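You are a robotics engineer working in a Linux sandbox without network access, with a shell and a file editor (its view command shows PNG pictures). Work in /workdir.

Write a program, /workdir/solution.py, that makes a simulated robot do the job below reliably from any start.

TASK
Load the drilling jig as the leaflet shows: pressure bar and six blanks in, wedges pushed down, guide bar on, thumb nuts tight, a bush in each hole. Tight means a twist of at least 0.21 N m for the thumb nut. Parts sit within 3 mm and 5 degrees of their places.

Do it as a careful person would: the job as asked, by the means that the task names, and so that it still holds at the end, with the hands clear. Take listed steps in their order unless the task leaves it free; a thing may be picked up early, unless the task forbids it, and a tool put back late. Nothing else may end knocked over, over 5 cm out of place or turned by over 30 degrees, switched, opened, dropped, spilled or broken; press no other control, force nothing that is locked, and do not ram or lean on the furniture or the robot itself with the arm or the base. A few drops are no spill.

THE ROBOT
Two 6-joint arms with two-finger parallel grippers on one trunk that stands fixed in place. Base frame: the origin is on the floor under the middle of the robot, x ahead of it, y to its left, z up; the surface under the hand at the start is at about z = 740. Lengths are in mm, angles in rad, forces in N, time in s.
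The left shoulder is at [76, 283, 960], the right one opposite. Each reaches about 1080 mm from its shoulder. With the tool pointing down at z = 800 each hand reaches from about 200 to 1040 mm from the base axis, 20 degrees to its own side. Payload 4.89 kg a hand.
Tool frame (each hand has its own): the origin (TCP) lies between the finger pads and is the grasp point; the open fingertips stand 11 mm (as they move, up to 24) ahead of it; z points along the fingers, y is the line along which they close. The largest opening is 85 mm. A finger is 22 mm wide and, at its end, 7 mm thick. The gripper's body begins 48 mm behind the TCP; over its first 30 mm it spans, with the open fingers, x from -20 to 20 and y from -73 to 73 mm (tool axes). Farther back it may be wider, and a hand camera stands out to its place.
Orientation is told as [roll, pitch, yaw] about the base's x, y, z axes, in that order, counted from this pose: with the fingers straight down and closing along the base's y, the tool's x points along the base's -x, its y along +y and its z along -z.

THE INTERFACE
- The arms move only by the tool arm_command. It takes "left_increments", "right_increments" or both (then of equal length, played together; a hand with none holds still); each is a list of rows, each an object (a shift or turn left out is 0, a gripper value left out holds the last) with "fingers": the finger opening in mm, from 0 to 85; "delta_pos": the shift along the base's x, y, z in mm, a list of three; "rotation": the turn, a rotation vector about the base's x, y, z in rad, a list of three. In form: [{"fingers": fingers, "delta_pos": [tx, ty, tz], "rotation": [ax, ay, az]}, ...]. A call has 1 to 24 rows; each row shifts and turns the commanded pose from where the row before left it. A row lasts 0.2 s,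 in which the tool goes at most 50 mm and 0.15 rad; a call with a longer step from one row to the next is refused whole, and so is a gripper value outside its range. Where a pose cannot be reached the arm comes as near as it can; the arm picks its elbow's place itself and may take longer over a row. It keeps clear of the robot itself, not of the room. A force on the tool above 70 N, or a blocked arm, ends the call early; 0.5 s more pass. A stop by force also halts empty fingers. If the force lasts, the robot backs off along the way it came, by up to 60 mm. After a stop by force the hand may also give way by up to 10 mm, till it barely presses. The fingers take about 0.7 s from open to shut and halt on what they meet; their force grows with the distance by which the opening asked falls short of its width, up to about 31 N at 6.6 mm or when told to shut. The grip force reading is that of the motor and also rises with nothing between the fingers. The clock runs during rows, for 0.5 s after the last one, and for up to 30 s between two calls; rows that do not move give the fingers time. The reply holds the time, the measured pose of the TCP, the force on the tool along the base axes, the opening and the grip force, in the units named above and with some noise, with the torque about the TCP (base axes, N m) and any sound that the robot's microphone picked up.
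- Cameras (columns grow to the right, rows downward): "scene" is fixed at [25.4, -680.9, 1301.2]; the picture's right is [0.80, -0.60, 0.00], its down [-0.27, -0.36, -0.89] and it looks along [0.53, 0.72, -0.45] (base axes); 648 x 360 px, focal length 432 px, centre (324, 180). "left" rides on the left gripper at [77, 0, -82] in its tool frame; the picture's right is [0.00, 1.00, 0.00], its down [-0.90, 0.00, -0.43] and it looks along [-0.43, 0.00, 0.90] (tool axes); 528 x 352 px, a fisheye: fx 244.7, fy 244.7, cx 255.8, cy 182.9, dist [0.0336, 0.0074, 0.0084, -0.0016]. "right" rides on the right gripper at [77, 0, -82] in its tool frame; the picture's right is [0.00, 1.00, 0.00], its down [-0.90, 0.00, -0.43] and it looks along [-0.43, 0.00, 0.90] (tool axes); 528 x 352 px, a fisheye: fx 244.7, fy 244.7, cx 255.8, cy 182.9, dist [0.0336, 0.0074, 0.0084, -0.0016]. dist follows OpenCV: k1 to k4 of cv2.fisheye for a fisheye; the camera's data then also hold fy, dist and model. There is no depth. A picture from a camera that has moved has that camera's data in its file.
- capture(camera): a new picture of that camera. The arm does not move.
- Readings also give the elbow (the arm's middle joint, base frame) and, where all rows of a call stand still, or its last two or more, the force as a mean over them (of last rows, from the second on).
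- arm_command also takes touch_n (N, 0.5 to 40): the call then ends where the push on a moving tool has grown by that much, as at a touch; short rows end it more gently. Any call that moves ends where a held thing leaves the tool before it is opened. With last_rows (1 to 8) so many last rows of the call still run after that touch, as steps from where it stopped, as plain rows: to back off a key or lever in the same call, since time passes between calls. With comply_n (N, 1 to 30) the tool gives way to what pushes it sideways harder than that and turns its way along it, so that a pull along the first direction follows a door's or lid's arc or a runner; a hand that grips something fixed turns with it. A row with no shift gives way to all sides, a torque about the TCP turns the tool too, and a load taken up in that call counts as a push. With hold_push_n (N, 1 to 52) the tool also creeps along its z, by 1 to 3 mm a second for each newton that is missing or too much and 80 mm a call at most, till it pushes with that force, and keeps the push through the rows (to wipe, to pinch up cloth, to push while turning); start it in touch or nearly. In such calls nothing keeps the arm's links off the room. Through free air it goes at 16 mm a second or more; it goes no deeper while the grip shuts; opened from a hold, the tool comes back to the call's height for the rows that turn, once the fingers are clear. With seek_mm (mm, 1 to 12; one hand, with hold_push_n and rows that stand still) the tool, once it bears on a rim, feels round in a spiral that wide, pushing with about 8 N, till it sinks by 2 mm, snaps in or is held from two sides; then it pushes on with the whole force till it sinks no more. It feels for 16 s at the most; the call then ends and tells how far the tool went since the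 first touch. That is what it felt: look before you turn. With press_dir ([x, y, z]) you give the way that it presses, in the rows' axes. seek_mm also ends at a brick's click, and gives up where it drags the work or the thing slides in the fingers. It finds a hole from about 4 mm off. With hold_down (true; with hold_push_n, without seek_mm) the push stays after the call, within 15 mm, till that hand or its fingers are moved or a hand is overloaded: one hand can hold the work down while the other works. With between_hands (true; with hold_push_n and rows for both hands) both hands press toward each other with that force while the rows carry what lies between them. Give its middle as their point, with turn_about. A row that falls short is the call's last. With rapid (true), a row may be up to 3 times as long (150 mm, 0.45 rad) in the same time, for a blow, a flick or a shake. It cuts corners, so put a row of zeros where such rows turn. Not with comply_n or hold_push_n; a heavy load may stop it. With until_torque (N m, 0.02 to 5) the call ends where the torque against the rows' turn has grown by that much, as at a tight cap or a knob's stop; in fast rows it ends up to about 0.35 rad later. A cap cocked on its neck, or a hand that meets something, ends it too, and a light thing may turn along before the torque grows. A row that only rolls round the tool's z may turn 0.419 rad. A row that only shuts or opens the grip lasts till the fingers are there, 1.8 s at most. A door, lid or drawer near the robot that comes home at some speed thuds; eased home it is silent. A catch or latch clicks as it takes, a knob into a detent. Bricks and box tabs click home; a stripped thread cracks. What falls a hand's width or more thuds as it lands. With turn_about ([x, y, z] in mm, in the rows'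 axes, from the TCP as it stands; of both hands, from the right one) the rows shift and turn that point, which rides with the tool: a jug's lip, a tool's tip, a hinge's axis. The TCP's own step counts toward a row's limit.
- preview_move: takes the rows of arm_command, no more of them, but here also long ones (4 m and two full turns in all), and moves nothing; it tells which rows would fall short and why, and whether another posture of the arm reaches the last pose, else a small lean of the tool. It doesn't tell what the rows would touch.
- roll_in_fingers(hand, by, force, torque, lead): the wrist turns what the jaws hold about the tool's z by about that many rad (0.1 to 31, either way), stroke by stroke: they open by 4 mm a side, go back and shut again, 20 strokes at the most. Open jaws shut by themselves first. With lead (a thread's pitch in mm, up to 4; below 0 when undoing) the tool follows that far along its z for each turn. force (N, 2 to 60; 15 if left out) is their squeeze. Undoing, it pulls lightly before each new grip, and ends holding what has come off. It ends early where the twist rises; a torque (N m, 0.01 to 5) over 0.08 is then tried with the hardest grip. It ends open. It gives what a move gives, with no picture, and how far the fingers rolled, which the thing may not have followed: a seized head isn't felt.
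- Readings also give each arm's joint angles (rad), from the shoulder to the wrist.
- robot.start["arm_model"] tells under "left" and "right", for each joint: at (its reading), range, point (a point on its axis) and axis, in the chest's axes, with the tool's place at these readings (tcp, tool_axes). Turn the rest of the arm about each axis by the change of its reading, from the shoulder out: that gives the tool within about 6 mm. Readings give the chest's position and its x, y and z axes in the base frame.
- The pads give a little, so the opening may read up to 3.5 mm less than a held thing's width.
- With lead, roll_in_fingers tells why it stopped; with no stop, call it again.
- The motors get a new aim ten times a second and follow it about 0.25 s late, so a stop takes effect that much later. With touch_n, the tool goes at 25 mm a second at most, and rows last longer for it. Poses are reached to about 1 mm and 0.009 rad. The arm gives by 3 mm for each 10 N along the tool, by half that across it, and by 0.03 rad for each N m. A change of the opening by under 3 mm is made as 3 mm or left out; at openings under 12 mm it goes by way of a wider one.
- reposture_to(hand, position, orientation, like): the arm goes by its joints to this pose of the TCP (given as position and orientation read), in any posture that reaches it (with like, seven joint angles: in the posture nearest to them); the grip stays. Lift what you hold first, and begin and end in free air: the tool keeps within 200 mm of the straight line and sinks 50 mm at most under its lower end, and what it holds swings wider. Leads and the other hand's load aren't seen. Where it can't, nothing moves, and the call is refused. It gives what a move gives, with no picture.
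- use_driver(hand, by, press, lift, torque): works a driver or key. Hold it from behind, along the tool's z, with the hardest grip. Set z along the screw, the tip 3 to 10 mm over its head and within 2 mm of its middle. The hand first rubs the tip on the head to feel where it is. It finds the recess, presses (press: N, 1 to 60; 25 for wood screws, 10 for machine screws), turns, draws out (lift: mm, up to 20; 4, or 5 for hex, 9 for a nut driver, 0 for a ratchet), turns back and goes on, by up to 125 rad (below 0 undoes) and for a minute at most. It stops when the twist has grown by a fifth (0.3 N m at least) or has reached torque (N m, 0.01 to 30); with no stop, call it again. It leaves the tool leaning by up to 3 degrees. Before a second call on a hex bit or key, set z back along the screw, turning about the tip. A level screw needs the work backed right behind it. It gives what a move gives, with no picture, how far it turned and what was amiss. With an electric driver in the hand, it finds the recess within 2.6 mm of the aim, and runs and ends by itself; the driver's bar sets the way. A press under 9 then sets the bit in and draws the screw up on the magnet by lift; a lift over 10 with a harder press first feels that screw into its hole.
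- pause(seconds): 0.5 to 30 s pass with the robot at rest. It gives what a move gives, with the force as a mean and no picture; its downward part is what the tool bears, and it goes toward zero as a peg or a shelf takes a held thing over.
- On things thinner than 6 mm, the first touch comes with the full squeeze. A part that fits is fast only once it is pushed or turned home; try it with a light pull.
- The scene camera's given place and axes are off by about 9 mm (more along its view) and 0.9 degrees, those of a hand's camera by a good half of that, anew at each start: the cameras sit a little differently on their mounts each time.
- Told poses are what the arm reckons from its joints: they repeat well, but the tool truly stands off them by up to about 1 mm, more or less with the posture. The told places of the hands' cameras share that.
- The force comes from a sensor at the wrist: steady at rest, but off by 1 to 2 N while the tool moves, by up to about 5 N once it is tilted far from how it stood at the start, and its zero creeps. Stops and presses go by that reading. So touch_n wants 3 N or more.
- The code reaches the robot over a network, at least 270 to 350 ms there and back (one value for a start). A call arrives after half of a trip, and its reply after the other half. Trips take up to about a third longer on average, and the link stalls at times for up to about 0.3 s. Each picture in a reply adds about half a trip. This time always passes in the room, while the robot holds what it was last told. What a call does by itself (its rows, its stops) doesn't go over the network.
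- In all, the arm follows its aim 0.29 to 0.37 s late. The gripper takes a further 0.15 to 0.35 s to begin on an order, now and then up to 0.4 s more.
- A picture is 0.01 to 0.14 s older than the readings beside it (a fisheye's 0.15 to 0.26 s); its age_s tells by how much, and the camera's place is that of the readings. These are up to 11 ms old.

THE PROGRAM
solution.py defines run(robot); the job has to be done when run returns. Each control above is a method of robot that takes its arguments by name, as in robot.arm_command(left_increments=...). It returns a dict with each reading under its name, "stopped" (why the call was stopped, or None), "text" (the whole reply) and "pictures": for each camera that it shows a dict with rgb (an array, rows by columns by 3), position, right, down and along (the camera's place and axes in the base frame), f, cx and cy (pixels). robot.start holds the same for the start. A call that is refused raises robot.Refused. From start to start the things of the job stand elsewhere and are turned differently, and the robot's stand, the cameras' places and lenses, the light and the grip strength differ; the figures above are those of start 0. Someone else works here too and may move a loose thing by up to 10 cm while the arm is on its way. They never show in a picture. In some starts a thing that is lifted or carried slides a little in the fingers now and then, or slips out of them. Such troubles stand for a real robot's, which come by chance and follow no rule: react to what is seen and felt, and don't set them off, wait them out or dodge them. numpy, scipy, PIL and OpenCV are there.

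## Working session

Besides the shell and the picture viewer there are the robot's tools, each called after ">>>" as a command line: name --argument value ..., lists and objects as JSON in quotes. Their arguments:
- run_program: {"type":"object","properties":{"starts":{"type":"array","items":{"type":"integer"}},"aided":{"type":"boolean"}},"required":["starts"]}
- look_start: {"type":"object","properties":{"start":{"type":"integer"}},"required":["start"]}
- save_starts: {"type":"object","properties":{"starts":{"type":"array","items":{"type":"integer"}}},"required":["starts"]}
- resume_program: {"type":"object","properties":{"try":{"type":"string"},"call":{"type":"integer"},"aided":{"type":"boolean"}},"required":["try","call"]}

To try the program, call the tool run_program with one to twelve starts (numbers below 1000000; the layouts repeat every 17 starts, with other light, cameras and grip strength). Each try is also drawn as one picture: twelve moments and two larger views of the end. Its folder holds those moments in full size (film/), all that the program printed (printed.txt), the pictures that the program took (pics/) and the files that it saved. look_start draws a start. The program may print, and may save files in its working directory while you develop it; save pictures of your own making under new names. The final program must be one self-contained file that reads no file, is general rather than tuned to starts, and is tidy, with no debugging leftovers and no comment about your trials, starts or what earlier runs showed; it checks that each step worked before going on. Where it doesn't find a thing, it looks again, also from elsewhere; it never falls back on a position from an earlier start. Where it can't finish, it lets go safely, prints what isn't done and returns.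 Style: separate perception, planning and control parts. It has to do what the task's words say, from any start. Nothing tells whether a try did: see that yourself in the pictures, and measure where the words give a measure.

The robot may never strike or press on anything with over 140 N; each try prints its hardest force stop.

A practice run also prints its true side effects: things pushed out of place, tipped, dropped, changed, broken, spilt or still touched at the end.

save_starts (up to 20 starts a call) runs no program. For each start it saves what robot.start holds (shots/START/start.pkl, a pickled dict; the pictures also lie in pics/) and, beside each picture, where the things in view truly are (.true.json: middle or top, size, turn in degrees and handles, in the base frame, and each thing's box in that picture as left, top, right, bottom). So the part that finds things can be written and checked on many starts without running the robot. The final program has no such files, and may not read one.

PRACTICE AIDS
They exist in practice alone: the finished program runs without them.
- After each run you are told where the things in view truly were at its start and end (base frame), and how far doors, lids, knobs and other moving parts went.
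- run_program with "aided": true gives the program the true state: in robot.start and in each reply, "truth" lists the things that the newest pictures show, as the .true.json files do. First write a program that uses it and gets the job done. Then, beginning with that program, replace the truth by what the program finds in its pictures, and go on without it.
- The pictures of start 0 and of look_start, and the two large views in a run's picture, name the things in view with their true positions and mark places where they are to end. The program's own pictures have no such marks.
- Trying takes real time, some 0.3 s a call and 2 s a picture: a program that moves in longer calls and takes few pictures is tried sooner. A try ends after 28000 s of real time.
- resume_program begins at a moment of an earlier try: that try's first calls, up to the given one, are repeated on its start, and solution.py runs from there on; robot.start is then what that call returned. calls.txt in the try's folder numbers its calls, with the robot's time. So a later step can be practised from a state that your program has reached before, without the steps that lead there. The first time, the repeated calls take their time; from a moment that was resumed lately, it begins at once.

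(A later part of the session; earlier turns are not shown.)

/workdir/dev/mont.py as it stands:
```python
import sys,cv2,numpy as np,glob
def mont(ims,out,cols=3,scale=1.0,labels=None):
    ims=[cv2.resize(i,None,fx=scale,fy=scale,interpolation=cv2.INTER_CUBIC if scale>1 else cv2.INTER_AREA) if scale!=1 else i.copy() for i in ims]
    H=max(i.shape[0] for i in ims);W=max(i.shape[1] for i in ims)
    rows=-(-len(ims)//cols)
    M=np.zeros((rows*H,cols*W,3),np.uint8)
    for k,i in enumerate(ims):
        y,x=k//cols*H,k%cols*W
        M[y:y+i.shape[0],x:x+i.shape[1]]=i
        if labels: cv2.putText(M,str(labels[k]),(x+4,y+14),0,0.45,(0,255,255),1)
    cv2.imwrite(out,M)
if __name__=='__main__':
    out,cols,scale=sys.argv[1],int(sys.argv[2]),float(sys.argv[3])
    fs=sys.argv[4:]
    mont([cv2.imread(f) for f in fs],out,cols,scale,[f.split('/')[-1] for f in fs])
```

>>> run_program --starts '[17,18,19,20,21,22,23,24,25,26,27,28]' --aided true

```text
start 17: the program ran to its end; ended at 14 s after 12 calls; force stops 0; side effects: none; picture: runs/018_start17/film.png
truly, at the start (base frame, mm): pressure bar middle [468.0, 87.0, 765.0], turned 129.0 degrees; guide bar middle [622.0, -195.0, 748.0], turned -4.0 degrees; slat blank middle [474.0, 284.0, 806.0], turned -88.0 degrees; slat blank middle [522.0, 286.0, 806.0], turned -88.0 degrees; slat blank middle [570.0, 288.0, 806.0], turned -88.0 degrees; slat blank middle [618.0, 290.0, 806.0], turned -88.0 degrees; slat blank middle [572.0, 232.0, 806.0], turned -88.0 degrees; slat blank middle [620.0, 234.0, 806.0], turned -88.0 degrees; clamping wedge middle [476.0, 228.0, 786.0], turned -88.0 degrees; clamping wedge middle [524.0, 230.0, 786.0], turned -88.0 degrees; drill bush middle [439.0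, -156.0, 753.0], turned 138.0 degrees; drill bush middle [489.0, -317.0, 753.0], turned -161.0 degrees; drill bush middle [448.0, -48.0, 753.0], turned -61.0 degrees; drill bush middle [471.0, -99.0, 753.0], turned -25.0 degrees; drill bush middle [722.0, 66.0, 753.0], turned -86.0 degrees; drill bush middle [762.0, -309.0, 753.0], turned -112.0 degrees
truly, at the end (base frame, mm): pressure bar middle [468.0, 87.0, 765.0], turned 129.0 degrees; guide bar middle [622.0, -195.0, 748.0], turned -4.0 degrees; slat blank middle [474.0, 284.0, 806.0], turned -88.0 degrees; slat blank middle [522.0, 286.0, 806.0], turned -88.0 degrees; slat blank middle [570.0, 288.0, 806.0], turned -88.0 degrees; slat blank middle [618.0, 290.0, 806.0], turned -88.0 degrees; slat blank middle [572.0, 232.0, 806.0], turned -88.0 degrees; slat blank middle [620.0, 234.0, 806.0], turned -88.0 degrees; clamping wedge middle [476.0, 228.0, 786.0], turned -88.0 degrees; clamping wedge middle [524.0, 230.0, 786.0], turned -88.0 degrees; drill bush middle [439.0, -156.0, 753.0], turned 138.0 degrees; drill bush middle [489.0, -317.0, 753.0], turned -161.0 degrees; drill bush middle [448.0, -48.0, 753.0], turned -61.0 degrees; drill bush middle [471.0, -99.0, 753.0], turned -25.0 degrees; drill bush middle [722.0, 66.0, 753.0], turned -86.0 degrees; drill bush middle [762.0, -309.0, 753.0], turned -112.0 degrees

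start 18: the program ran to its end; ended at 14 s after 12 calls; force stops 0; side effects: none; picture: runs/018_start18/film.png
truly, at the start (base frame, mm): pressure bar middle [596.0, -21.0, 765.0], turned -91.0 degrees; guide bar middle [509.0, -52.0, 748.0], turned 99.0 degrees; slat blank middle [507.0, 229.0, 806.0], turned -70.0 degrees; slat blank middle [552.0, 246.0, 806.0], turned -70.0 degrees; slat blank middle [597.0, 262.0, 806.0], turned -70.0 degrees; slat blank middle [642.0, 279.0, 806.0], turned -70.0 degrees; slat blank middle [616.0, 210.0, 806.0], turned -70.0 degrees; slat blank middle [661.0, 227.0, 806.0], turned -70.0 degrees; clamping wedge middle [526.0, 176.0, 786.0], turned -70.0 degrees; clamping wedge middle [571.0, 193.0, 786.0], turned -70.0 degrees; drill bush middle [604.0, -229.0, 753.0], turned -17.0 degrees; drill bush middle [823.0, -454.0, 753.0], turned -144.0 degrees; drill bush middle [803.0, -253.0, 748.0], turned -116.0 degrees; drill bush middle [494.0, -315.0, 753.0], turned 61.0 degrees; drill bush middle [839.0, 41.0, 753.0], turned -21.0 degrees; drill bush middle [546.0, -333.0, 753.0], turned -94.0 degrees
truly, at the end (base frame, mm): pressure bar middle [596.0, -21.0, 765.0], turned -91.0 degrees; guide bar middle [509.0, -52.0, 748.0], turned 99.0 degrees; slat blank middle [507.0, 229.0, 806.0], turned -70.0 degrees; slat blank middle [552.0, 246.0, 806.0], turned -70.0 degrees; slat blank middle [597.0, 262.0, 806.0], turned -70.0 degrees; slat blank middle [642.0, 279.0, 806.0], turned -70.0 degrees; slat blank middle [616.0, 210.0, 806.0], turned -70.0 degrees; slat blank middle [661.0, 227.0, 806.0], turned -70.0 degrees; clamping wedge middle [526.0, 176.0, 786.0], turned -70.0 degrees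; clamping wedge middle [571.0, 193.0, 786.0], turned -70.0 degrees; drill bush middle [604.0, -229.0, 753.0], turned -17.0 degrees; drill bush middle [823.0, -454.0, 753.0], turned -144.0 degrees; drill bush middle [803.0, -253.0, 748.0], turned -116.0 degrees; drill bush middle [494.0, -315.0, 753.0], turned 61.0 degrees; drill bush middle [839.0, 41.0, 753.0], turned -21.0 degrees; drill bush middle [546.0, -333.0, 753.0], turned -94.0 degrees

start 19: the program ran to its end; ended at 14 s after 12 calls; force stops 0; side effects: none; picture: runs/018_start19/film.png
truly, at the start (base frame, mm): pressure bar middle [542.0, -80.0, 765.0], turned 41.0 degrees; guide bar middle [628.0, -287.0, 748.0], turned 178.0 degrees; slat blank middle [536.0, 120.0, 806.0], turned -61.0 degrees; slat blank middle [578.0, 143.0, 806.0], turned -61.0 degrees; slat blank middle [620.0, 167.0, 806.0], turned -61.0 degrees; slat blank middle [661.0, 190.0, 806.0], turned -61.0 degrees; slat blank middle [647.0, 118.0, 806.0], turned -61.0 degrees; slat blank middle [689.0, 141.0, 806.0], turned -61.0 degrees; clamping wedge middle [563.0, 71.0, 786.0], turned -61.0 degrees; clamping wedge middle [605.0, 94.0, 786.0], turned -61.0 degrees; drill bush middle [518.0, -218.0, 753.0], turned 158.0 degrees; drill bush middle [420.0, -360.0, 753.0], turned 153.0 degrees; drill bush middle [806.0, -524.0, 753.0], turned 44.0 degrees; drill bush middle [846.0, -205.0, 753.0], turned 27.0 degrees; drill bush middle [564.0, -392.0, 753.0], turned 63.0 degrees; drill bush middle [550.0, -463.0, 753.0], turned 161.0 degrees
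truly, at the end (base frame, mm): pressure bar middle [542.0, -80.0, 765.0], turned 41.0 degrees; guide bar middle [628.0, -287.0, 748.0], turned 178.0 degrees; slat blank middle [536.0, 120.0, 806.0], turned -61.0 degrees; slat blank middle [578.0, 143.0, 806.0], turned -61.0 degrees; slat blank middle [620.0, 167.0, 806.0], turned -61.0 degrees; slat blank middle [661.0, 190.0, 806.0], turned -61.0 degrees; slat blank middle [647.0, 118.0, 806.0], turned -61.0 degrees; slat blank middle [689.0, 141.0, 806.0], turned -61.0 degrees; clamping wedge middle [563.0, 71.0, 786.0], turned -61.0 degrees; clamping wedge middle [605.0, 94.0, 786.0], turned -61.0 degrees; drill bush middle [518.0, -218.0, 753.0], turned 158.0 degrees; drill bush middle [420.0, -360.0, 753.0], turned 153.0 degrees; drill bush middle [806.0, -524.0, 753.0], turned 44.0 degrees; drill bush middle [846.0, -205.0, 753.0], turned 27.0 degrees; drill bush middle [564.0, -392.0, 753.0], turned 63.0 degrees; drill bush middle [550.0, -463.0, 753.0], turned 161.0 degrees

start 20: the program ran to its end; ended at 14 s after 12 calls; force stops 0; side effects: none; picture: runs/018_start20/film.png
truly, at the start (base frame, mm): pressure bar middle [473.0, -11.0, 765.0], turned -89.0 degrees; guide bar middle [623.0, -198.0, 748.0], turned -1.0 degrees; slat blank middle [440.0, 230.0, 806.0], turned -68.0 degrees; slat blank middle [485.0, 249.0, 806.0], turned -68.0 degrees; slat blank middle [529.0, 267.0, 806.0], turned -68.0 degrees; slat blank middle [573.0, 285.0, 806.0], turned -68.0 degrees; slat blank middle [550.0, 215.0, 806.0], turned -68.0 degrees; slat blank middle [595.0, 233.0, 806.0], turned -68.0 degrees; clamping wedge middle [461.0, 179.0, 786.0], turned -68.0 degrees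; clamping wedge middle [506.0, 197.0, 786.0], turned -68.0 degrees; drill bush middle [550.0, -333.0, 753.0], turned 105.0 degrees; drill bush middle [446.0, -310.0, 753.0], turned -7.0 degrees; drill bush middle [385.0, -202.0, 753.0], turned -1.0 degrees; drill bush middle [894.0, -354.0, 753.0], turned 4.0 degrees; drill bush middle [769.0, -147.0, 753.0], turned -76.0 degrees; drill bush middle [428.0, -86.0, 753.0], turned -123.0 degrees
truly, at the end (base frame, mm): pressure bar middle [473.0, -11.0, 765.0], turned -89.0 degrees; guide bar middle [623.0, -198.0, 748.0], turned -1.0 degrees; slat blank middle [440.0, 230.0, 806.0], turned -68.0 degrees; slat blank middle [485.0, 249.0, 806.0], turned -68.0 degrees; slat blank middle [529.0, 267.0, 806.0], turned -68.0 degrees; slat blank middle [573.0, 285.0, 806.0], turned -68.0 degrees; slat blank middle [550.0, 215.0, 806.0], turned -68.0 degrees; slat blank middle [595.0, 233.0, 806.0], turned -68.0 degrees; clamping wedge middle [461.0, 179.0, 786.0], turned -68.0 degrees; clamping wedge middle [506.0, 197.0, 786.0], turned -68.0 degrees; drill bush middle [550.0, -333.0, 753.0], turned 105.0 degrees; drill bush middle [446.0, -310.0, 753.0], turned -7.0 degrees; drill bush middle [385.0, -202.0, 753.0], turned -1.0 degrees; drill bush middle [894.0, -354.0, 753.0], turned 4.0 degrees; drill bush middle [769.0, -147.0, 753.0], turned -76.0 degrees; drill bush middle [428.0, -86.0, 753.0], turned -123.0 degrees

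start 21: the program ran to its end; ended at 13 s after 12 calls; force stops 0; side effects: none; picture: runs/018_start21/film.png
truly, at the start (base frame, mm): pressure bar middle [437.0, -106.0, 765.0], turned 178.0 degrees; guide bar middle [628.0, -240.0, 748.0], turned 0.0 degrees; slat blank middle [430.0, 261.0, 806.0], turned -85.0 degrees; slat blank middle [478.0, 264.0, 806.0], turned -85.0 degrees; slat blank middle [526.0, 268.0, 806.0], turned -85.0 degrees; slat blank middle [574.0, 272.0, 806.0], turned -85.0 degrees; slat blank middle [530.0, 213.0, 806.0], turned -85.0 degrees; slat blank middle [578.0, 216.0, 806.0], turned -85.0 degrees; clamping wedge middle [435.0, 205.0, 786.0], turned -85.0 degrees; clamping wedge middle [482.0, 209.0, 786.0], turned -85.0 degrees; drill bush middle [888.0, -325.0, 753.0], turned -24.0 degrees; drill bush middle [776.0, -189.0, 753.0], turned 153.0 degrees; drill bush middle [733.0, -149.0, 753.0], turned 138.0 degrees; drill bush middle [570.0, -404.0, 753.0], turned 79.0 degrees; drill bush middle [716.0, -22.0, 753.0], turned 136.0 degrees; drill bush middle [343.0, -254.0, 753.0], turned -73.0 degrees
truly, at the end (base frame, mm): pressure bar middle [437.0, -106.0, 765.0], turned 178.0 degrees; guide bar middle [628.0, -240.0, 748.0], turned 0.0 degrees; slat blank middle [430.0, 261.0, 806.0], turned -85.0 degrees; slat blank middle [478.0, 264.0, 806.0], turned -85.0 degrees; slat blank middle [526.0, 268.0, 806.0], turned -85.0 degrees; slat blank middle [574.0, 272.0, 806.0], turned -85.0 degrees; slat blank middle [530.0, 213.0, 806.0], turned -85.0 degrees; slat blank middle [578.0, 216.0, 806.0], turned -85.0 degrees; clamping wedge middle [435.0, 205.0, 786.0], turned -85.0 degrees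; clamping wedge middle [482.0, 209.0, 786.0], turned -85.0 degrees; drill bush middle [888.0, -325.0, 753.0], turned -24.0 degrees; drill bush middle [776.0, -189.0, 753.0], turned 153.0 degrees; drill bush middle [733.0, -149.0, 753.0], turned 138.0 degrees; drill bush middle [570.0, -404.0, 753.0], turned 79.0 degrees; drill bush middle [716.0, -22.0, 753.0], turned 136.0 degrees; drill bush middle [343.0, -254.0, 753.0], turned -73.0 degrees

start 22: the program ran to its end; ended at 14 s after 12 calls; force stops 0; side effects: none; picture: runs/018_start22/film.png
truly, at the start (base frame, mm): pressure bar middle [409.0, -104.0, 765.0], turned 174.0 degrees; guide bar middle [672.0, -248.0, 748.0], turned 2.0 degrees; slat blank middle [625.0, 289.0, 806.0], turned -117.0 degrees; slat blank middle [667.0, 267.0, 806.0], turned -117.0 degrees; slat blank middle [710.0, 245.0, 806.0], turned -117.0 degrees; slat blank middle [753.0, 223.0, 806.0], turned -117.0 degrees; slat blank middle [684.0, 195.0, 806.0], turned -117.0 degrees; slat blank middle [727.0, 173.0, 806.0], turned -117.0 degrees; clamping wedge middle [599.0, 239.0, 786.0], turned -117.0 degrees; clamping wedge middle [642.0, 217.0, 786.0], turned -117.0 degrees; drill bush middle [807.0, -91.0, 753.0], turned 173.0 degrees; drill bush middle [671.0, -412.0, 753.0], turned -92.0 degrees; drill bush middle [460.0, -234.0, 753.0], turned 174.0 degrees; drill bush middle [567.0, -125.0, 753.0], turned 55.0 degrees; drill bush middle [758.0, -182.0, 753.0], turned 86.0 degrees; drill bush middle [786.0, 65.0, 753.0], turned -56.0 degrees
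truly, at the end (base frame, mm): pressure bar middle [409.0, -104.0, 765.0], turned 174.0 degrees; guide bar middle [672.0, -248.0, 748.0], turned 2.0 degrees; slat blank middle [625.0, 289.0, 806.0], turned -117.0 degrees; slat blank middle [667.0, 267.0, 806.0], turned -117.0 degrees; slat blank middle [710.0, 245.0, 806.0], turned -117.0 degrees; slat blank middle [753.0, 223.0, 806.0], turned -117.0 degrees; slat blank middle [684.0, 195.0, 806.0], turned -117.0 degrees; slat blank middle [727.0, 173.0, 806.0], turned -117.0 degrees; clamping wedge middle [599.0, 239.0, 786.0], turned -117.0 degrees; clamping wedge middle [642.0, 217.0, 786.0], turned -117.0 degrees; drill bush middle [807.0, -91.0, 753.0], turned 173.0 degrees; drill bush middle [671.0, -412.0, 753.0], turned -92.0 degrees; drill bush middle [460.0, -234.0, 753.0], turned 174.0 degrees; drill bush middle [567.0, -125.0, 753.0], turned 55.0 degrees; drill bush middle [758.0, -182.0, 753.0], turned 86.0 degrees; drill bush middle [786.0, 65.0, 753.0], turned -56.0 degrees

start 23: the program ran to its end; ended at 14 s after 12 calls; force stops 0; side effects: none; picture: runs/018_start23/film.png
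truly, at the start (base frame, mm): pressure bar middle [592.0, -36.0, 765.0], turned -100.0 degrees; guide bar middle [671.0, -231.0, 748.0], turned -2.0 degrees; slat blank middle [582.0, 225.0, 806.0], turned -72.0 degrees; slat blank middle [628.0, 240.0, 806.0], turned -72.0 degrees; slat blank middle [673.0, 255.0, 806.0], turned -72.0 degrees; slat blank middle [719.0, 270.0, 806.0], turned -72.0 degrees; slat blank middle [691.0, 202.0, 806.0], turned -72.0 degrees; slat blank middle [736.0, 217.0, 806.0], turned -72.0 degrees; clamping wedge middle [600.0, 172.0, 786.0], turned -72.0 degrees; clamping wedge middle [645.0, 187.0, 786.0], turned -72.0 degrees; drill bush middle [662.0, -466.0, 753.0], turned -134.0 degrees; drill bush middle [539.0, -289.0, 753.0], turned 147.0 degrees; drill bush middle [795.0, -28.0, 753.0], turned 62.0 degrees; drill bush middle [593.0, -307.0, 753.0], turned 96.0 degrees; drill bush middle [382.0, -177.0, 753.0], turned 178.0 degrees; drill bush middle [789.0, -148.0, 753.0], turned 160.0 degrees
truly, at the end (base frame, mm): pressure bar middle [592.0, -36.0, 765.0], turned -100.0 degrees; guide bar middle [671.0, -231.0, 748.0], turned -2.0 degrees; slat blank middle [582.0, 225.0, 806.0], turned -72.0 degrees; slat blank middle [628.0, 240.0, 806.0], turned -72.0 degrees; slat blank middle [673.0, 255.0, 806.0], turned -72.0 degrees; slat blank middle [719.0, 270.0, 806.0], turned -72.0 degrees; slat blank middle [691.0, 202.0, 806.0], turned -72.0 degrees; slat blank middle [736.0, 217.0, 806.0], turned -72.0 degrees; clamping wedge middle [600.0, 172.0, 786.0], turned -72.0 degrees; clamping wedge middle [645.0, 187.0, 786.0], turned -72.0 degrees; drill bush middle [662.0, -466.0, 753.0], turned -134.0 degrees; drill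 bush middle [539.0, -289.0, 753.0], turned 147.0 degrees; drill bush middle [795.0, -28.0, 753.0], turned 62.0 degrees; drill bush middle [593.0, -307.0, 753.0], turned 96.0 degrees; drill bush middle [382.0, -177.0, 753.0], turned 178.0 degrees; drill bush middle [789.0, -148.0, 753.0], turned 160.0 degrees

start 24: the program ran to its end; ended at 13 s after 12 calls; force stops 0; side effects: none; picture: runs/018_start24/film.png
truly, at the start (base frame, mm): pressure bar middle [464.0, 7.0, 765.0], turned -168.0 degrees; guide bar middle [623.0, -232.0, 748.0], turned -11.0 degrees; slat blank middle [511.0, 267.0, 806.0], turned -81.0 degrees; slat blank middle [558.0, 275.0, 806.0], turned -81.0 degrees; slat blank middle [605.0, 282.0, 806.0], turned -81.0 degrees; slat blank middle [653.0, 290.0, 806.0], turned -81.0 degrees; slat blank middle [614.0, 227.0, 806.0], turned -81.0 degrees; slat blank middle [661.0, 234.0, 806.0], turned -81.0 degrees; clamping wedge middle [519.0, 212.0, 786.0], turned -81.0 degrees; clamping wedge middle [567.0, 219.0, 786.0], turned -81.0 degrees; drill bush middle [765.0, 5.0, 753.0], turned 144.0 degrees; drill bush middle [506.0, -344.0, 753.0], turned 173.0 degrees; drill bush middle [802.0, -44.0, 753.0], turned -95.0 degrees; drill bush middle [600.0, -381.0, 753.0], turned 55.0 degrees; drill bush middle [867.0, -305.0, 753.0], turned -142.0 degrees; drill bush middle [579.0, -324.0, 753.0], turned -145.0 degrees
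truly, at the end (base frame, mm): pressure bar middle [464.0, 7.0, 765.0], turned -168.0 degrees; guide bar middle [623.0, -232.0, 748.0], turned -11.0 degrees; slat blank middle [511.0, 267.0, 806.0], turned -81.0 degrees; slat blank middle [558.0, 275.0, 806.0], turned -81.0 degrees; slat blank middle [605.0, 282.0, 806.0], turned -81.0 degrees; slat blank middle [653.0, 290.0, 806.0], turned -81.0 degrees; slat blank middle [614.0, 227.0, 806.0], turned -81.0 degrees; slat blank middle [661.0, 234.0, 806.0], turned -81.0 degrees; clamping wedge middle [519.0, 212.0, 786.0], turned -81.0 degrees; clamping wedge middle [567.0, 219.0, 786.0], turned -81.0 degrees; drill bush middle [765.0, 5.0, 753.0], turned 144.0 degrees; drill bush middle [506.0, -344.0, 753.0], turned 173.0 degrees; drill bush middle [802.0, -44.0, 753.0], turned -95.0 degrees; drill bush middle [600.0, -381.0, 753.0], turned 55.0 degrees; drill bush middle [867.0, -305.0, 753.0], turned -142.0 degrees; drill bush middle [579.0, -324.0, 753.0], turned -145.0 degrees

start 25: the program ran to its end; ended at 13 s after 12 calls; force stops 0; side effects: none; picture: runs/018_start25/film.png
truly, at the start (base frame, mm): pressure bar middle [493.0, 74.0, 765.0], turned -84.0 degrees; guide bar middle [608.0, -205.0, 748.0], turned 0.0 degrees; slat blank middle [475.0, 343.0, 806.0], turned -109.0 degrees; slat blank middle [521.0, 327.0, 806.0], turned -109.0 degrees; slat blank middle [566.0, 311.0, 806.0], turned -109.0 degrees; slat blank middle [611.0, 295.0, 806.0], turned -109.0 degrees; slat blank middle [547.0, 258.0, 806.0], turned -109.0 degrees; slat blank middle [592.0, 242.0, 806.0], turned -109.0 degrees; clamping wedge middle [457.0, 290.0, 786.0], turned -109.0 degrees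; clamping wedge middle [502.0, 274.0, 786.0], turned -109.0 degrees; drill bush middle [481.0, -397.0, 753.0], turned 8.0 degrees; drill bush middle [626.0, -383.0, 753.0], turned 105.0 degrees; drill bush middle [396.0, -50.0, 753.0], turned 44.0 degrees; drill bush middle [552.0, -36.0, 748.0], turned 82.0 degrees; drill bush middle [528.0, -93.0, 753.0], turned -49.0 degrees; drill bush middle [369.0, -288.0, 753.0], turned 119.0 degrees
truly, at the end (base frame, mm): pressure bar middle [493.0, 74.0, 765.0], turned -84.0 degrees; guide bar middle [608.0, -205.0, 748.0], turned 0.0 degrees; slat blank middle [475.0, 343.0, 806.0], turned -109.0 degrees; slat blank middle [521.0, 327.0, 806.0], turned -109.0 degrees; slat blank middle [566.0, 311.0, 806.0], turned -109.0 degrees; slat blank middle [611.0, 295.0, 806.0], turned -109.0 degrees; slat blank middle [547.0, 258.0, 806.0], turned -109.0 degrees; slat blank middle [592.0, 242.0, 806.0], turned -109.0 degrees; clamping wedge middle [457.0, 290.0, 786.0], turned -109.0 degrees; clamping wedge middle [502.0, 274.0, 786.0], turned -109.0 degrees; drill bush middle [481.0, -397.0, 753.0], turned 8.0 degrees; drill bush middle [626.0, -383.0, 753.0], turned 105.0 degrees; drill bush middle [396.0, -50.0, 753.0], turned 44.0 degrees; drill bush middle [552.0, -36.0, 748.0], turned 82.0 degrees; drill bush middle [528.0, -93.0, 753.0], turned -49.0 degrees; drill bush middle [369.0, -288.0, 753.0], turned 119.0 degrees

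start 26: the program ran to its end; ended at 14 s after 12 calls; force stops 0; side effects: none; picture: runs/018_start26/film.png
truly, at the start (base frame, mm): pressure bar middle [485.0, 97.0, 765.0], turned 7.0 degrees; guide bar middle [373.0, -162.0, 748.0], turned -67.0 degrees; slat blank middle [597.0, 225.0, 806.0], turned -87.0 degrees; slat blank middle [645.0, 227.0, 806.0], turned -87.0 degrees; slat blank middle [693.0, 229.0, 806.0], turned -87.0 degrees; slat blank middle [741.0, 231.0, 806.0], turned -87.0 degrees; slat blank middle [695.0, 173.0, 806.0], turned -87.0 degrees; slat blank middle [743.0, 175.0, 806.0], turned -87.0 degrees; clamping wedge middle [600.0, 169.0, 786.0], turned -87.0 degrees; clamping wedge middle [647.0, 171.0, 786.0], turned -87.0 degrees; drill bush middle [430.0, -374.0, 753.0], turned 40.0 degrees; drill bush middle [463.0, -453.0, 753.0], turned 29.0 degrees; drill bush middle [751.0, -72.0, 753.0], turned 170.0 degrees; drill bush middle [521.0, -237.0, 753.0], turned -27.0 degrees; drill bush middle [718.0, -113.0, 753.0], turned -117.0 degrees; drill bush middle [481.0, -377.0, 753.0], turned -81.0 degrees
truly, at the end (base frame, mm): pressure bar middle [485.0, 97.0, 765.0], turned 7.0 degrees; guide bar middle [373.0, -162.0, 748.0], turned -67.0 degrees; slat blank middle [597.0, 225.0, 806.0], turned -87.0 degrees; slat blank middle [645.0, 227.0, 806.0], turned -87.0 degrees; slat blank middle [693.0, 229.0, 806.0], turned -87.0 degrees; slat blank middle [741.0, 231.0, 806.0], turned -87.0 degrees; slat blank middle [695.0, 173.0, 806.0], turned -87.0 degrees; slat blank middle [743.0, 175.0, 806.0], turned -87.0 degrees; clamping wedge middle [600.0, 169.0, 786.0], turned -87.0 degrees; clamping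 wedge middle [647.0, 171.0, 786.0], turned -87.0 degrees; drill bush middle [430.0, -374.0, 753.0], turned 40.0 degrees; drill bush middle [463.0, -453.0, 753.0], turned 29.0 degrees; drill bush middle [751.0, -72.0, 753.0], turned 170.0 degrees; drill bush middle [521.0, -237.0, 753.0], turned -27.0 degrees; drill bush middle [718.0, -113.0, 753.0], turned -117.0 degrees; drill bush middle [481.0, -377.0, 753.0], turned -81.0 degrees

start 27: the program ran to its end; ended at 14 s after 12 calls; force stops 0; side effects: none; picture: runs/018_start27/film.png
truly, at the start (base frame, mm): pressure bar middle [537.0, 9.0, 765.0], turned -90.0 degrees; guide bar middle [463.0, -41.0, 748.0], turned -88.0 degrees; slat blank middle [493.0, 292.0, 806.0], turned -91.0 degrees; slat blank middle [541.0, 291.0, 806.0], turned -91.0 degrees; slat blank middle [589.0, 290.0, 806.0], turned -91.0 degrees; slat blank middle [637.0, 289.0, 806.0], turned -91.0 degrees; slat blank middle [587.0, 234.0, 806.0], turned -91.0 degrees; slat blank middle [635.0, 233.0, 806.0], turned -91.0 degrees; clamping wedge middle [491.0, 236.0, 786.0], turned -91.0 degrees; clamping wedge middle [539.0, 235.0, 786.0], turned -91.0 degrees; drill bush middle [645.0, -188.0, 753.0], turned -32.0 degrees; drill bush middle [810.0, -335.0, 753.0], turned -68.0 degrees; drill bush middle [815.0, -163.0, 753.0], turned 162.0 degrees; drill bush middle [697.0, -85.0, 748.0], turned 85.0 degrees; drill bush middle [708.0, 29.0, 753.0], turned -37.0 degrees; drill bush middle [718.0, -187.0, 753.0], turned -160.0 degrees
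truly, at the end (base frame, mm): pressure bar middle [537.0, 9.0, 765.0], turned -90.0 degrees; guide bar middle [463.0, -41.0, 748.0], turned -88.0 degrees; slat blank middle [493.0, 292.0, 806.0], turned -91.0 degrees; slat blank middle [541.0, 291.0, 806.0], turned -91.0 degrees; slat blank middle [589.0, 290.0, 806.0], turned -91.0 degrees; slat blank middle [637.0, 289.0, 806.0], turned -91.0 degrees; slat blank middle [587.0, 234.0, 806.0], turned -91.0 degrees; slat blank middle [635.0, 233.0, 806.0], turned -91.0 degrees; clamping wedge middle [491.0, 236.0, 786.0], turned -91.0 degrees; clamping wedge middle [539.0, 235.0, 786.0], turned -91.0 degrees; drill bush middle [645.0, -188.0, 753.0], turned -32.0 degrees; drill bush middle [810.0, -335.0, 753.0], turned -68.0 degrees; drill bush middle [815.0, -163.0, 753.0], turned 162.0 degrees; drill bush middle [697.0, -85.0, 748.0], turned 85.0 degrees; drill bush middle [708.0, 29.0, 753.0], turned -37.0 degrees; drill bush middle [718.0, -187.0, 753.0], turned -160.0 degrees

start 28: the program ran to its end; ended at 13 s after 12 calls; force stops 0; side effects: none; picture: runs/018_start28/film.png
truly, at the start (base frame, mm): pressure bar middle [452.0, 140.0, 765.0], turned -70.0 degrees; guide bar middle [678.0, -190.0, 748.0], turned 0.0 degrees; slat blank middle [619.0, 286.0, 806.0], turned -79.0 degrees; slat blank middle [666.0, 295.0, 806.0], turned -79.0 degrees; slat blank middle [713.0, 304.0, 806.0], turned -79.0 degrees; slat blank middle [761.0, 313.0, 806.0], turned -79.0 degrees; slat blank middle [724.0, 249.0, 806.0], turned -79.0 degrees; slat blank middle [771.0, 258.0, 806.0], turned -79.0 degrees; clamping wedge middle [630.0, 231.0, 786.0], turned -79.0 degrees;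 clamping wedge middle [677.0, 240.0, 786.0], turned -79.0 degrees; drill bush middle [569.0, -434.0, 753.0], turned 49.0 degrees; drill bush middle [445.0, -267.0, 753.0], turned 5.0 degrees; drill bush middle [477.0, -90.0, 753.0], turned -61.0 degrees; drill bush middle [809.0, -127.0, 753.0], turned 29.0 degrees; drill bush middle [535.0, -302.0, 753.0], turned 131.0 degrees; drill bush middle [403.0, -172.0, 753.0], turned -19.0 degrees
truly, at the end (base frame, mm): pressure bar middle [452.0, 140.0, 765.0], turned -70.0 degrees; guide bar middle [678.0, -190.0, 748.0], turned 0.0 degrees; slat blank middle [619.0, 286.0, 806.0], turned -79.0 degrees; slat blank middle [666.0, 295.0, 806.0], turned -79.0 degrees; slat blank middle [713.0, 304.0, 806.0], turned -79.0 degrees; slat blank middle [761.0, 313.0, 806.0], turned -79.0 degrees; slat blank middle [724.0, 249.0, 806.0], turned -79.0 degrees; slat blank middle [771.0, 258.0, 806.0], turned -79.0 degrees; clamping wedge middle [630.0, 231.0, 786.0], turned -79.0 degrees; clamping wedge middle [677.0, 240.0, 786.0], turned -79.0 degrees; drill bush middle [569.0, -434.0, 753.0], turned 49.0 degrees; drill bush middle [445.0, -267.0, 753.0], turned 5.0 degrees; drill bush middle [477.0, -90.0, 753.0], turned -61.0 degrees; drill bush middle [809.0, -127.0, 753.0], turned 29.0 degrees; drill bush middle [535.0, -302.0, 753.0], turned 131.0 degrees; drill bush middle [403.0, -172.0, 753.0], turned -19.0 degrees
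```

```bash
ls /workdir/runs
```

```text
002_start2
003_start0
004_start0
005_start0
006_start0
007_start0
008_start0
009_start0
010_start0
011_start0
012_start0
013_start0
014_start0
015_start0
016_start0
017_start0
018_start17
018_start18
018_start19
018_start20
018_start21
018_start22
018_start23
018_start24
018_start25
018_start26
018_start27
018_start28
```

>>> run_program --starts '[29,30,31,32,33]' --aided true

```text
start 29: the program ran to its end; ended at 14 s after 12 calls; force stops 0; side effects: none; picture: runs/019_start29/film.png
truly, at the start (base frame, mm): pressure bar middle [452.0, 56.0, 765.0], turned -123.0 degrees; guide bar middle [457.0, -221.0, 748.0], turned 0.0 degrees; slat blank middle [551.0, 290.0, 806.0], turned -95.0 degrees; slat blank middle [599.0, 286.0, 806.0], turned -95.0 degrees; slat blank middle [646.0, 282.0, 806.0], turned -95.0 degrees; slat blank middle [694.0, 278.0, 806.0], turned -95.0 degrees; slat blank middle [642.0, 226.0, 806.0], turned -95.0 degrees; slat blank middle [690.0, 222.0, 806.0], turned -95.0 degrees; clamping wedge middle [546.0, 234.0, 786.0], turned -95.0 degrees; clamping wedge middle [594.0, 230.0, 786.0], turned -95.0 degrees; drill bush middle [721.0, -241.0, 753.0], turned 63.0 degrees; drill bush middle [467.0, -69.0, 753.0], turned 57.0 degrees; drill bush middle [503.0, -312.0, 753.0], turned 86.0 degrees; drill bush middle [820.0, -101.0, 753.0], turned -1.0 degrees; drill bush middle [775.0, -115.0, 753.0], turned 72.0 degrees; drill bush middle [788.0, -214.0, 753.0], turned 35.0 degrees
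truly, at the end (base frame, mm): pressure bar middle [452.0, 56.0, 765.0], turned -123.0 degrees; guide bar middle [457.0, -221.0, 748.0], turned 0.0 degrees; slat blank middle [551.0, 290.0, 806.0], turned -95.0 degrees; slat blank middle [599.0, 286.0, 806.0], turned -95.0 degrees; slat blank middle [646.0, 282.0, 806.0], turned -95.0 degrees; slat blank middle [694.0, 278.0, 806.0], turned -95.0 degrees; slat blank middle [642.0, 226.0, 806.0], turned -95.0 degrees; slat blank middle [690.0, 222.0, 806.0], turned -95.0 degrees; clamping wedge middle [546.0, 234.0, 786.0], turned -95.0 degrees; clamping wedge middle [594.0, 230.0, 786.0], turned -95.0 degrees; drill bush middle [721.0, -241.0, 753.0], turned 63.0 degrees; drill bush middle [467.0, -69.0, 753.0], turned 57.0 degrees; drill bush middle [503.0, -312.0, 753.0], turned 86.0 degrees; drill bush middle [820.0, -101.0, 753.0], turned -1.0 degrees; drill bush middle [775.0, -115.0, 753.0], turned 72.0 degrees; drill bush middle [788.0, -214.0, 753.0], turned 35.0 degrees

start 30: the program ran to its end; ended at 13 s after 12 calls; force stops 0; side effects: none; picture: runs/019_start30/film.png
truly, at the start (base frame, mm): pressure bar middle [465.0, -122.0, 765.0], turned 4.0 degrees; guide bar middle [678.0, -190.0, 748.0], turned 0.0 degrees; slat blank middle [494.0, 307.0, 806.0], turned -76.0 degrees; slat blank middle [541.0, 318.0, 806.0], turned -76.0 degrees; slat blank middle [588.0, 330.0, 806.0], turned -76.0 degrees; slat blank middle [634.0, 341.0, 806.0], turned -76.0 degrees; slat blank middle [601.0, 275.0, 806.0], turned -76.0 degrees; slat blank middle [648.0, 287.0, 806.0], turned -76.0 degrees; clamping wedge middle [508.0, 253.0, 786.0], turned -76.0 degrees; clamping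 wedge middle [554.0, 264.0, 786.0], turned -76.0 degrees; drill bush middle [935.0, -235.0, 753.0], turned 8.0 degrees; drill bush middle [883.0, -324.0, 753.0], turned 121.0 degrees; drill bush middle [553.0, -68.0, 753.0], turned -169.0 degrees; drill bush middle [537.0, -395.0, 753.0], turned 170.0 degrees; drill bush middle [762.0, -105.0, 753.0], turned -25.0 degrees; drill bush middle [779.0, -34.0, 753.0], turned 0.0 degrees
truly, at the end (base frame, mm): pressure bar middle [465.0, -122.0, 765.0], turned 4.0 degrees; guide bar middle [678.0, -190.0, 748.0], turned 0.0 degrees; slat blank middle [494.0, 307.0, 806.0], turned -76.0 degrees; slat blank middle [541.0, 318.0, 806.0], turned -76.0 degrees; slat blank middle [588.0, 330.0, 806.0], turned -76.0 degrees; slat blank middle [634.0, 341.0, 806.0], turned -76.0 degrees; slat blank middle [601.0, 275.0, 806.0], turned -76.0 degrees; slat blank middle [648.0, 287.0, 806.0], turned -76.0 degrees; clamping wedge middle [508.0, 253.0, 786.0], turned -76.0 degrees; clamping wedge middle [554.0, 264.0, 786.0], turned -76.0 degrees; drill bush middle [935.0, -235.0, 753.0], turned 8.0 degrees; drill bush middle [883.0, -324.0, 753.0], turned 121.0 degrees; drill bush middle [553.0, -68.0, 753.0], turned -169.0 degrees; drill bush middle [537.0, -395.0, 753.0], turned 170.0 degrees; drill bush middle [762.0, -105.0, 753.0], turned -25.0 degrees; drill bush middle [779.0, -34.0, 753.0], turned 0.0 degrees

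start 31: the program ran to its end; ended at 13 s after 12 calls; force stops 0; side effects: none; picture: runs/019_start31/film.png
truly, at the start (base frame, mm): pressure bar middle [488.0, 12.0, 765.0], turned 130.0 degrees; guide bar middle [626.0, -245.0, 748.0], turned 4.0 degrees; slat blank middle [415.0, 217.0, 806.0], turned -84.0 degrees; slat blank middle [463.0, 222.0, 806.0], turned -84.0 degrees; slat blank middle [511.0, 227.0, 806.0], turned -84.0 degrees; slat blank middle [559.0, 232.0, 806.0], turned -84.0 degrees; slat blank middle [517.0, 172.0, 806.0], turned -84.0 degrees; slat blank middle [565.0, 177.0, 806.0], turned -84.0 degrees; clamping wedge middle [421.0, 161.0, 786.0], turned -84.0 degrees; clamping wedge middle [469.0, 166.0, 786.0], turned -84.0 degrees; drill bush middle [838.0, -299.0, 753.0], turned -2.0 degrees; drill bush middle [535.0, -136.0, 753.0], turned -3.0 degrees; drill bush middle [547.0, -396.0, 753.0], turned 19.0 degrees; drill bush middle [772.0, -426.0, 753.0], turned -46.0 degrees; drill bush middle [748.0, -111.0, 753.0], turned 92.0 degrees; drill bush middle [409.0, -174.0, 753.0], turned 179.0 degrees
truly, at the end (base frame, mm): pressure bar middle [488.0, 12.0, 765.0], turned 130.0 degrees; guide bar middle [626.0, -245.0, 748.0], turned 4.0 degrees; slat blank middle [415.0, 217.0, 806.0], turned -84.0 degrees; slat blank middle [463.0, 222.0, 806.0], turned -84.0 degrees; slat blank middle [511.0, 227.0, 806.0], turned -84.0 degrees; slat blank middle [559.0, 232.0, 806.0], turned -84.0 degrees; slat blank middle [517.0, 172.0, 806.0], turned -84.0 degrees; slat blank middle [565.0, 177.0, 806.0], turned -84.0 degrees; clamping wedge middle [421.0, 161.0, 786.0], turned -84.0 degrees; clamping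 wedge middle [469.0, 166.0, 786.0], turned -84.0 degrees; drill bush middle [838.0, -299.0, 753.0], turned -2.0 degrees; drill bush middle [535.0, -136.0, 753.0], turned -3.0 degrees; drill bush middle [547.0, -396.0, 753.0], turned 19.0 degrees; drill bush middle [772.0, -426.0, 753.0], turned -46.0 degrees; drill bush middle [748.0, -111.0, 753.0], turned 92.0 degrees; drill bush middle [409.0, -174.0, 753.0], turned 179.0 degrees

start 32: the program ran to its end; ended at 15 s after 12 calls; force stops 0; side effects: none; picture: runs/019_start32/film.png
truly, at the start (base frame, mm): pressure bar middle [557.0, 49.0, 765.0], turned -77.0 degrees; guide bar middle [442.0, -24.0, 748.0], turned -91.0 degrees; slat blank middle [644.0, 337.0, 806.0], turned -108.0 degrees; slat blank middle [690.0, 322.0, 806.0], turned -108.0 degrees; slat blank middle [735.0, 307.0, 806.0], turned -108.0 degrees; slat blank middle [781.0, 292.0, 806.0], turned -108.0 degrees; slat blank middle [718.0, 253.0, 806.0], turned -108.0 degrees; slat blank middle [763.0, 239.0, 806.0], turned -108.0 degrees; clamping wedge middle [627.0, 283.0, 786.0], turned -108.0 degrees; clamping wedge middle [672.0, 268.0, 786.0], turned -108.0 degrees; drill bush middle [781.0, 31.0, 753.0], turned 169.0 degrees; drill bush middle [739.0, -209.0, 753.0], turned -14.0 degrees; drill bush middle [456.0, -348.0, 753.0], turned 82.0 degrees; drill bush middle [574.0, -271.0, 753.0], turned -2.0 degrees; drill bush middle [811.0, -89.0, 753.0], turned 160.0 degrees; drill bush middle [538.0, -242.0, 753.0], turned -172.0 degrees
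truly, at the end (base frame, mm): pressure bar middle [557.0, 49.0, 765.0], turned -77.0 degrees; guide bar middle [442.0, -24.0, 748.0], turned -91.0 degrees; slat blank middle [644.0, 337.0, 806.0], turned -108.0 degrees; slat blank middle [690.0, 322.0, 806.0], turned -108.0 degrees; slat blank middle [735.0, 307.0, 806.0], turned -108.0 degrees; slat blank middle [781.0, 292.0, 806.0], turned -108.0 degrees; slat blank middle [718.0, 253.0, 806.0], turned -108.0 degrees; slat blank middle [763.0, 239.0, 806.0], turned -108.0 degrees; clamping wedge middle [627.0, 283.0, 786.0], turned -108.0 degrees; clamping wedge middle [672.0, 268.0, 786.0], turned -108.0 degrees; drill bush middle [781.0, 31.0, 753.0], turned 169.0 degrees; drill bush middle [739.0, -209.0, 753.0], turned -14.0 degrees; drill bush middle [456.0, -348.0, 753.0], turned 82.0 degrees; drill bush middle [574.0, -271.0, 753.0], turned -2.0 degrees; drill bush middle [811.0, -89.0, 753.0], turned 160.0 degrees; drill bush middle [538.0, -242.0, 753.0], turned -172.0 degrees

start 33: the program ran to its end; ended at 14 s after 12 calls; force stops 0; side effects: none; picture: runs/019_start33/film.png
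truly, at the start (base frame, mm): pressure bar middle [405.0, 60.0, 765.0], turned 8.0 degrees; guide bar middle [619.0, -150.0, 748.0], turned 2.0 degrees; slat blank middle [503.0, 335.0, 806.0], turned -81.0 degrees; slat blank middle [550.0, 342.0, 806.0], turned -81.0 degrees; slat blank middle [598.0, 350.0, 806.0], turned -81.0 degrees; slat blank middle [645.0, 357.0, 806.0], turned -81.0 degrees; slat blank middle [606.0, 294.0, 806.0], turned -81.0 degrees; slat blank middle [654.0, 302.0, 806.0], turned -81.0 degrees; clamping wedge middle [511.0, 279.0, 786.0], turned -81.0 degrees; clamping wedge middle [559.0, 287.0, 786.0], turned -81.0 degrees; drill bush middle [600.0, -323.0, 753.0], turned 177.0 degrees; drill bush middle [542.0, -240.0, 753.0], turned -57.0 degrees; drill bush middle [763.0, 71.0, 753.0], turned -116.0 degrees; drill bush middle [406.0, -44.0, 753.0], turned 160.0 degrees; drill bush middle [578.0, -360.0, 753.0], turned 112.0 degrees; drill bush middle [758.0, -305.0, 753.0], turned -21.0 degrees
truly, at the end (base frame, mm): pressure bar middle [405.0, 60.0, 765.0], turned 8.0 degrees; guide bar middle [619.0, -150.0, 748.0], turned 2.0 degrees; slat blank middle [503.0, 335.0, 806.0], turned -81.0 degrees; slat blank middle [550.0, 342.0, 806.0], turned -81.0 degrees; slat blank middle [598.0, 350.0, 806.0], turned -81.0 degrees; slat blank middle [645.0, 357.0, 806.0], turned -81.0 degrees; slat blank middle [606.0, 294.0, 806.0], turned -81.0 degrees; slat blank middle [654.0, 302.0, 806.0], turned -81.0 degrees; clamping wedge middle [511.0, 279.0, 786.0], turned -81.0 degrees; clamping wedge middle [559.0, 287.0, 786.0], turned -81.0 degrees; drill bush middle [600.0, -323.0, 753.0], turned 177.0 degrees; drill bush middle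 [542.0, -240.0, 753.0], turned -57.0 degrees; drill bush middle [763.0, 71.0, 753.0], turned -116.0 degrees; drill bush middle [406.0, -44.0, 753.0], turned 160.0 degrees; drill bush middle [578.0, -360.0, 753.0], turned 112.0 degrees; drill bush middle [758.0, -305.0, 753.0], turned -21.0 degrees
```

```bash
cd /workdir; python3 - <<'EOF'
import pickle,glob,sys,cv2
sys.path.insert(0,'dev')
from mont import mont
ims=[];lab=[]
for s in (18,24,27):
    L=pickle.load(open(glob.glob(f'runs/01[89]_start{s}/log.pkl')[0],'rb'))
    for i,l in enumerate(L[1:]):
        for h,p in l['reply']['pictures'].items(): ims.append(p['rgb'][...,::-1].copy()); lab.append(f'{s} {i} {h}')
mont(ims,'v/a.png',4,0.85,lab)
print({k:v for k,v in p.items() if k!='rgb'})
EOF
```

```text
{'position': array([ 603.1,  350.1, 1141.9]), 'right': array([-6.e-04,  1.e+00, -4.e-04]), 'down': array([9.033e-01, 8.000e-04, 4.289e-01]), 'along': array([ 4.289e-01, -1.000e-04, -9.033e-01]), 'f': 244.7, 'cx': 255.8, 'cy': 182.9, 'fy': 244.7, 'dist': array([ 0.0336,  0.0074,  0.0084, -0.0016]), 'model': 'fisheye', 'age_s': 0.219}
```

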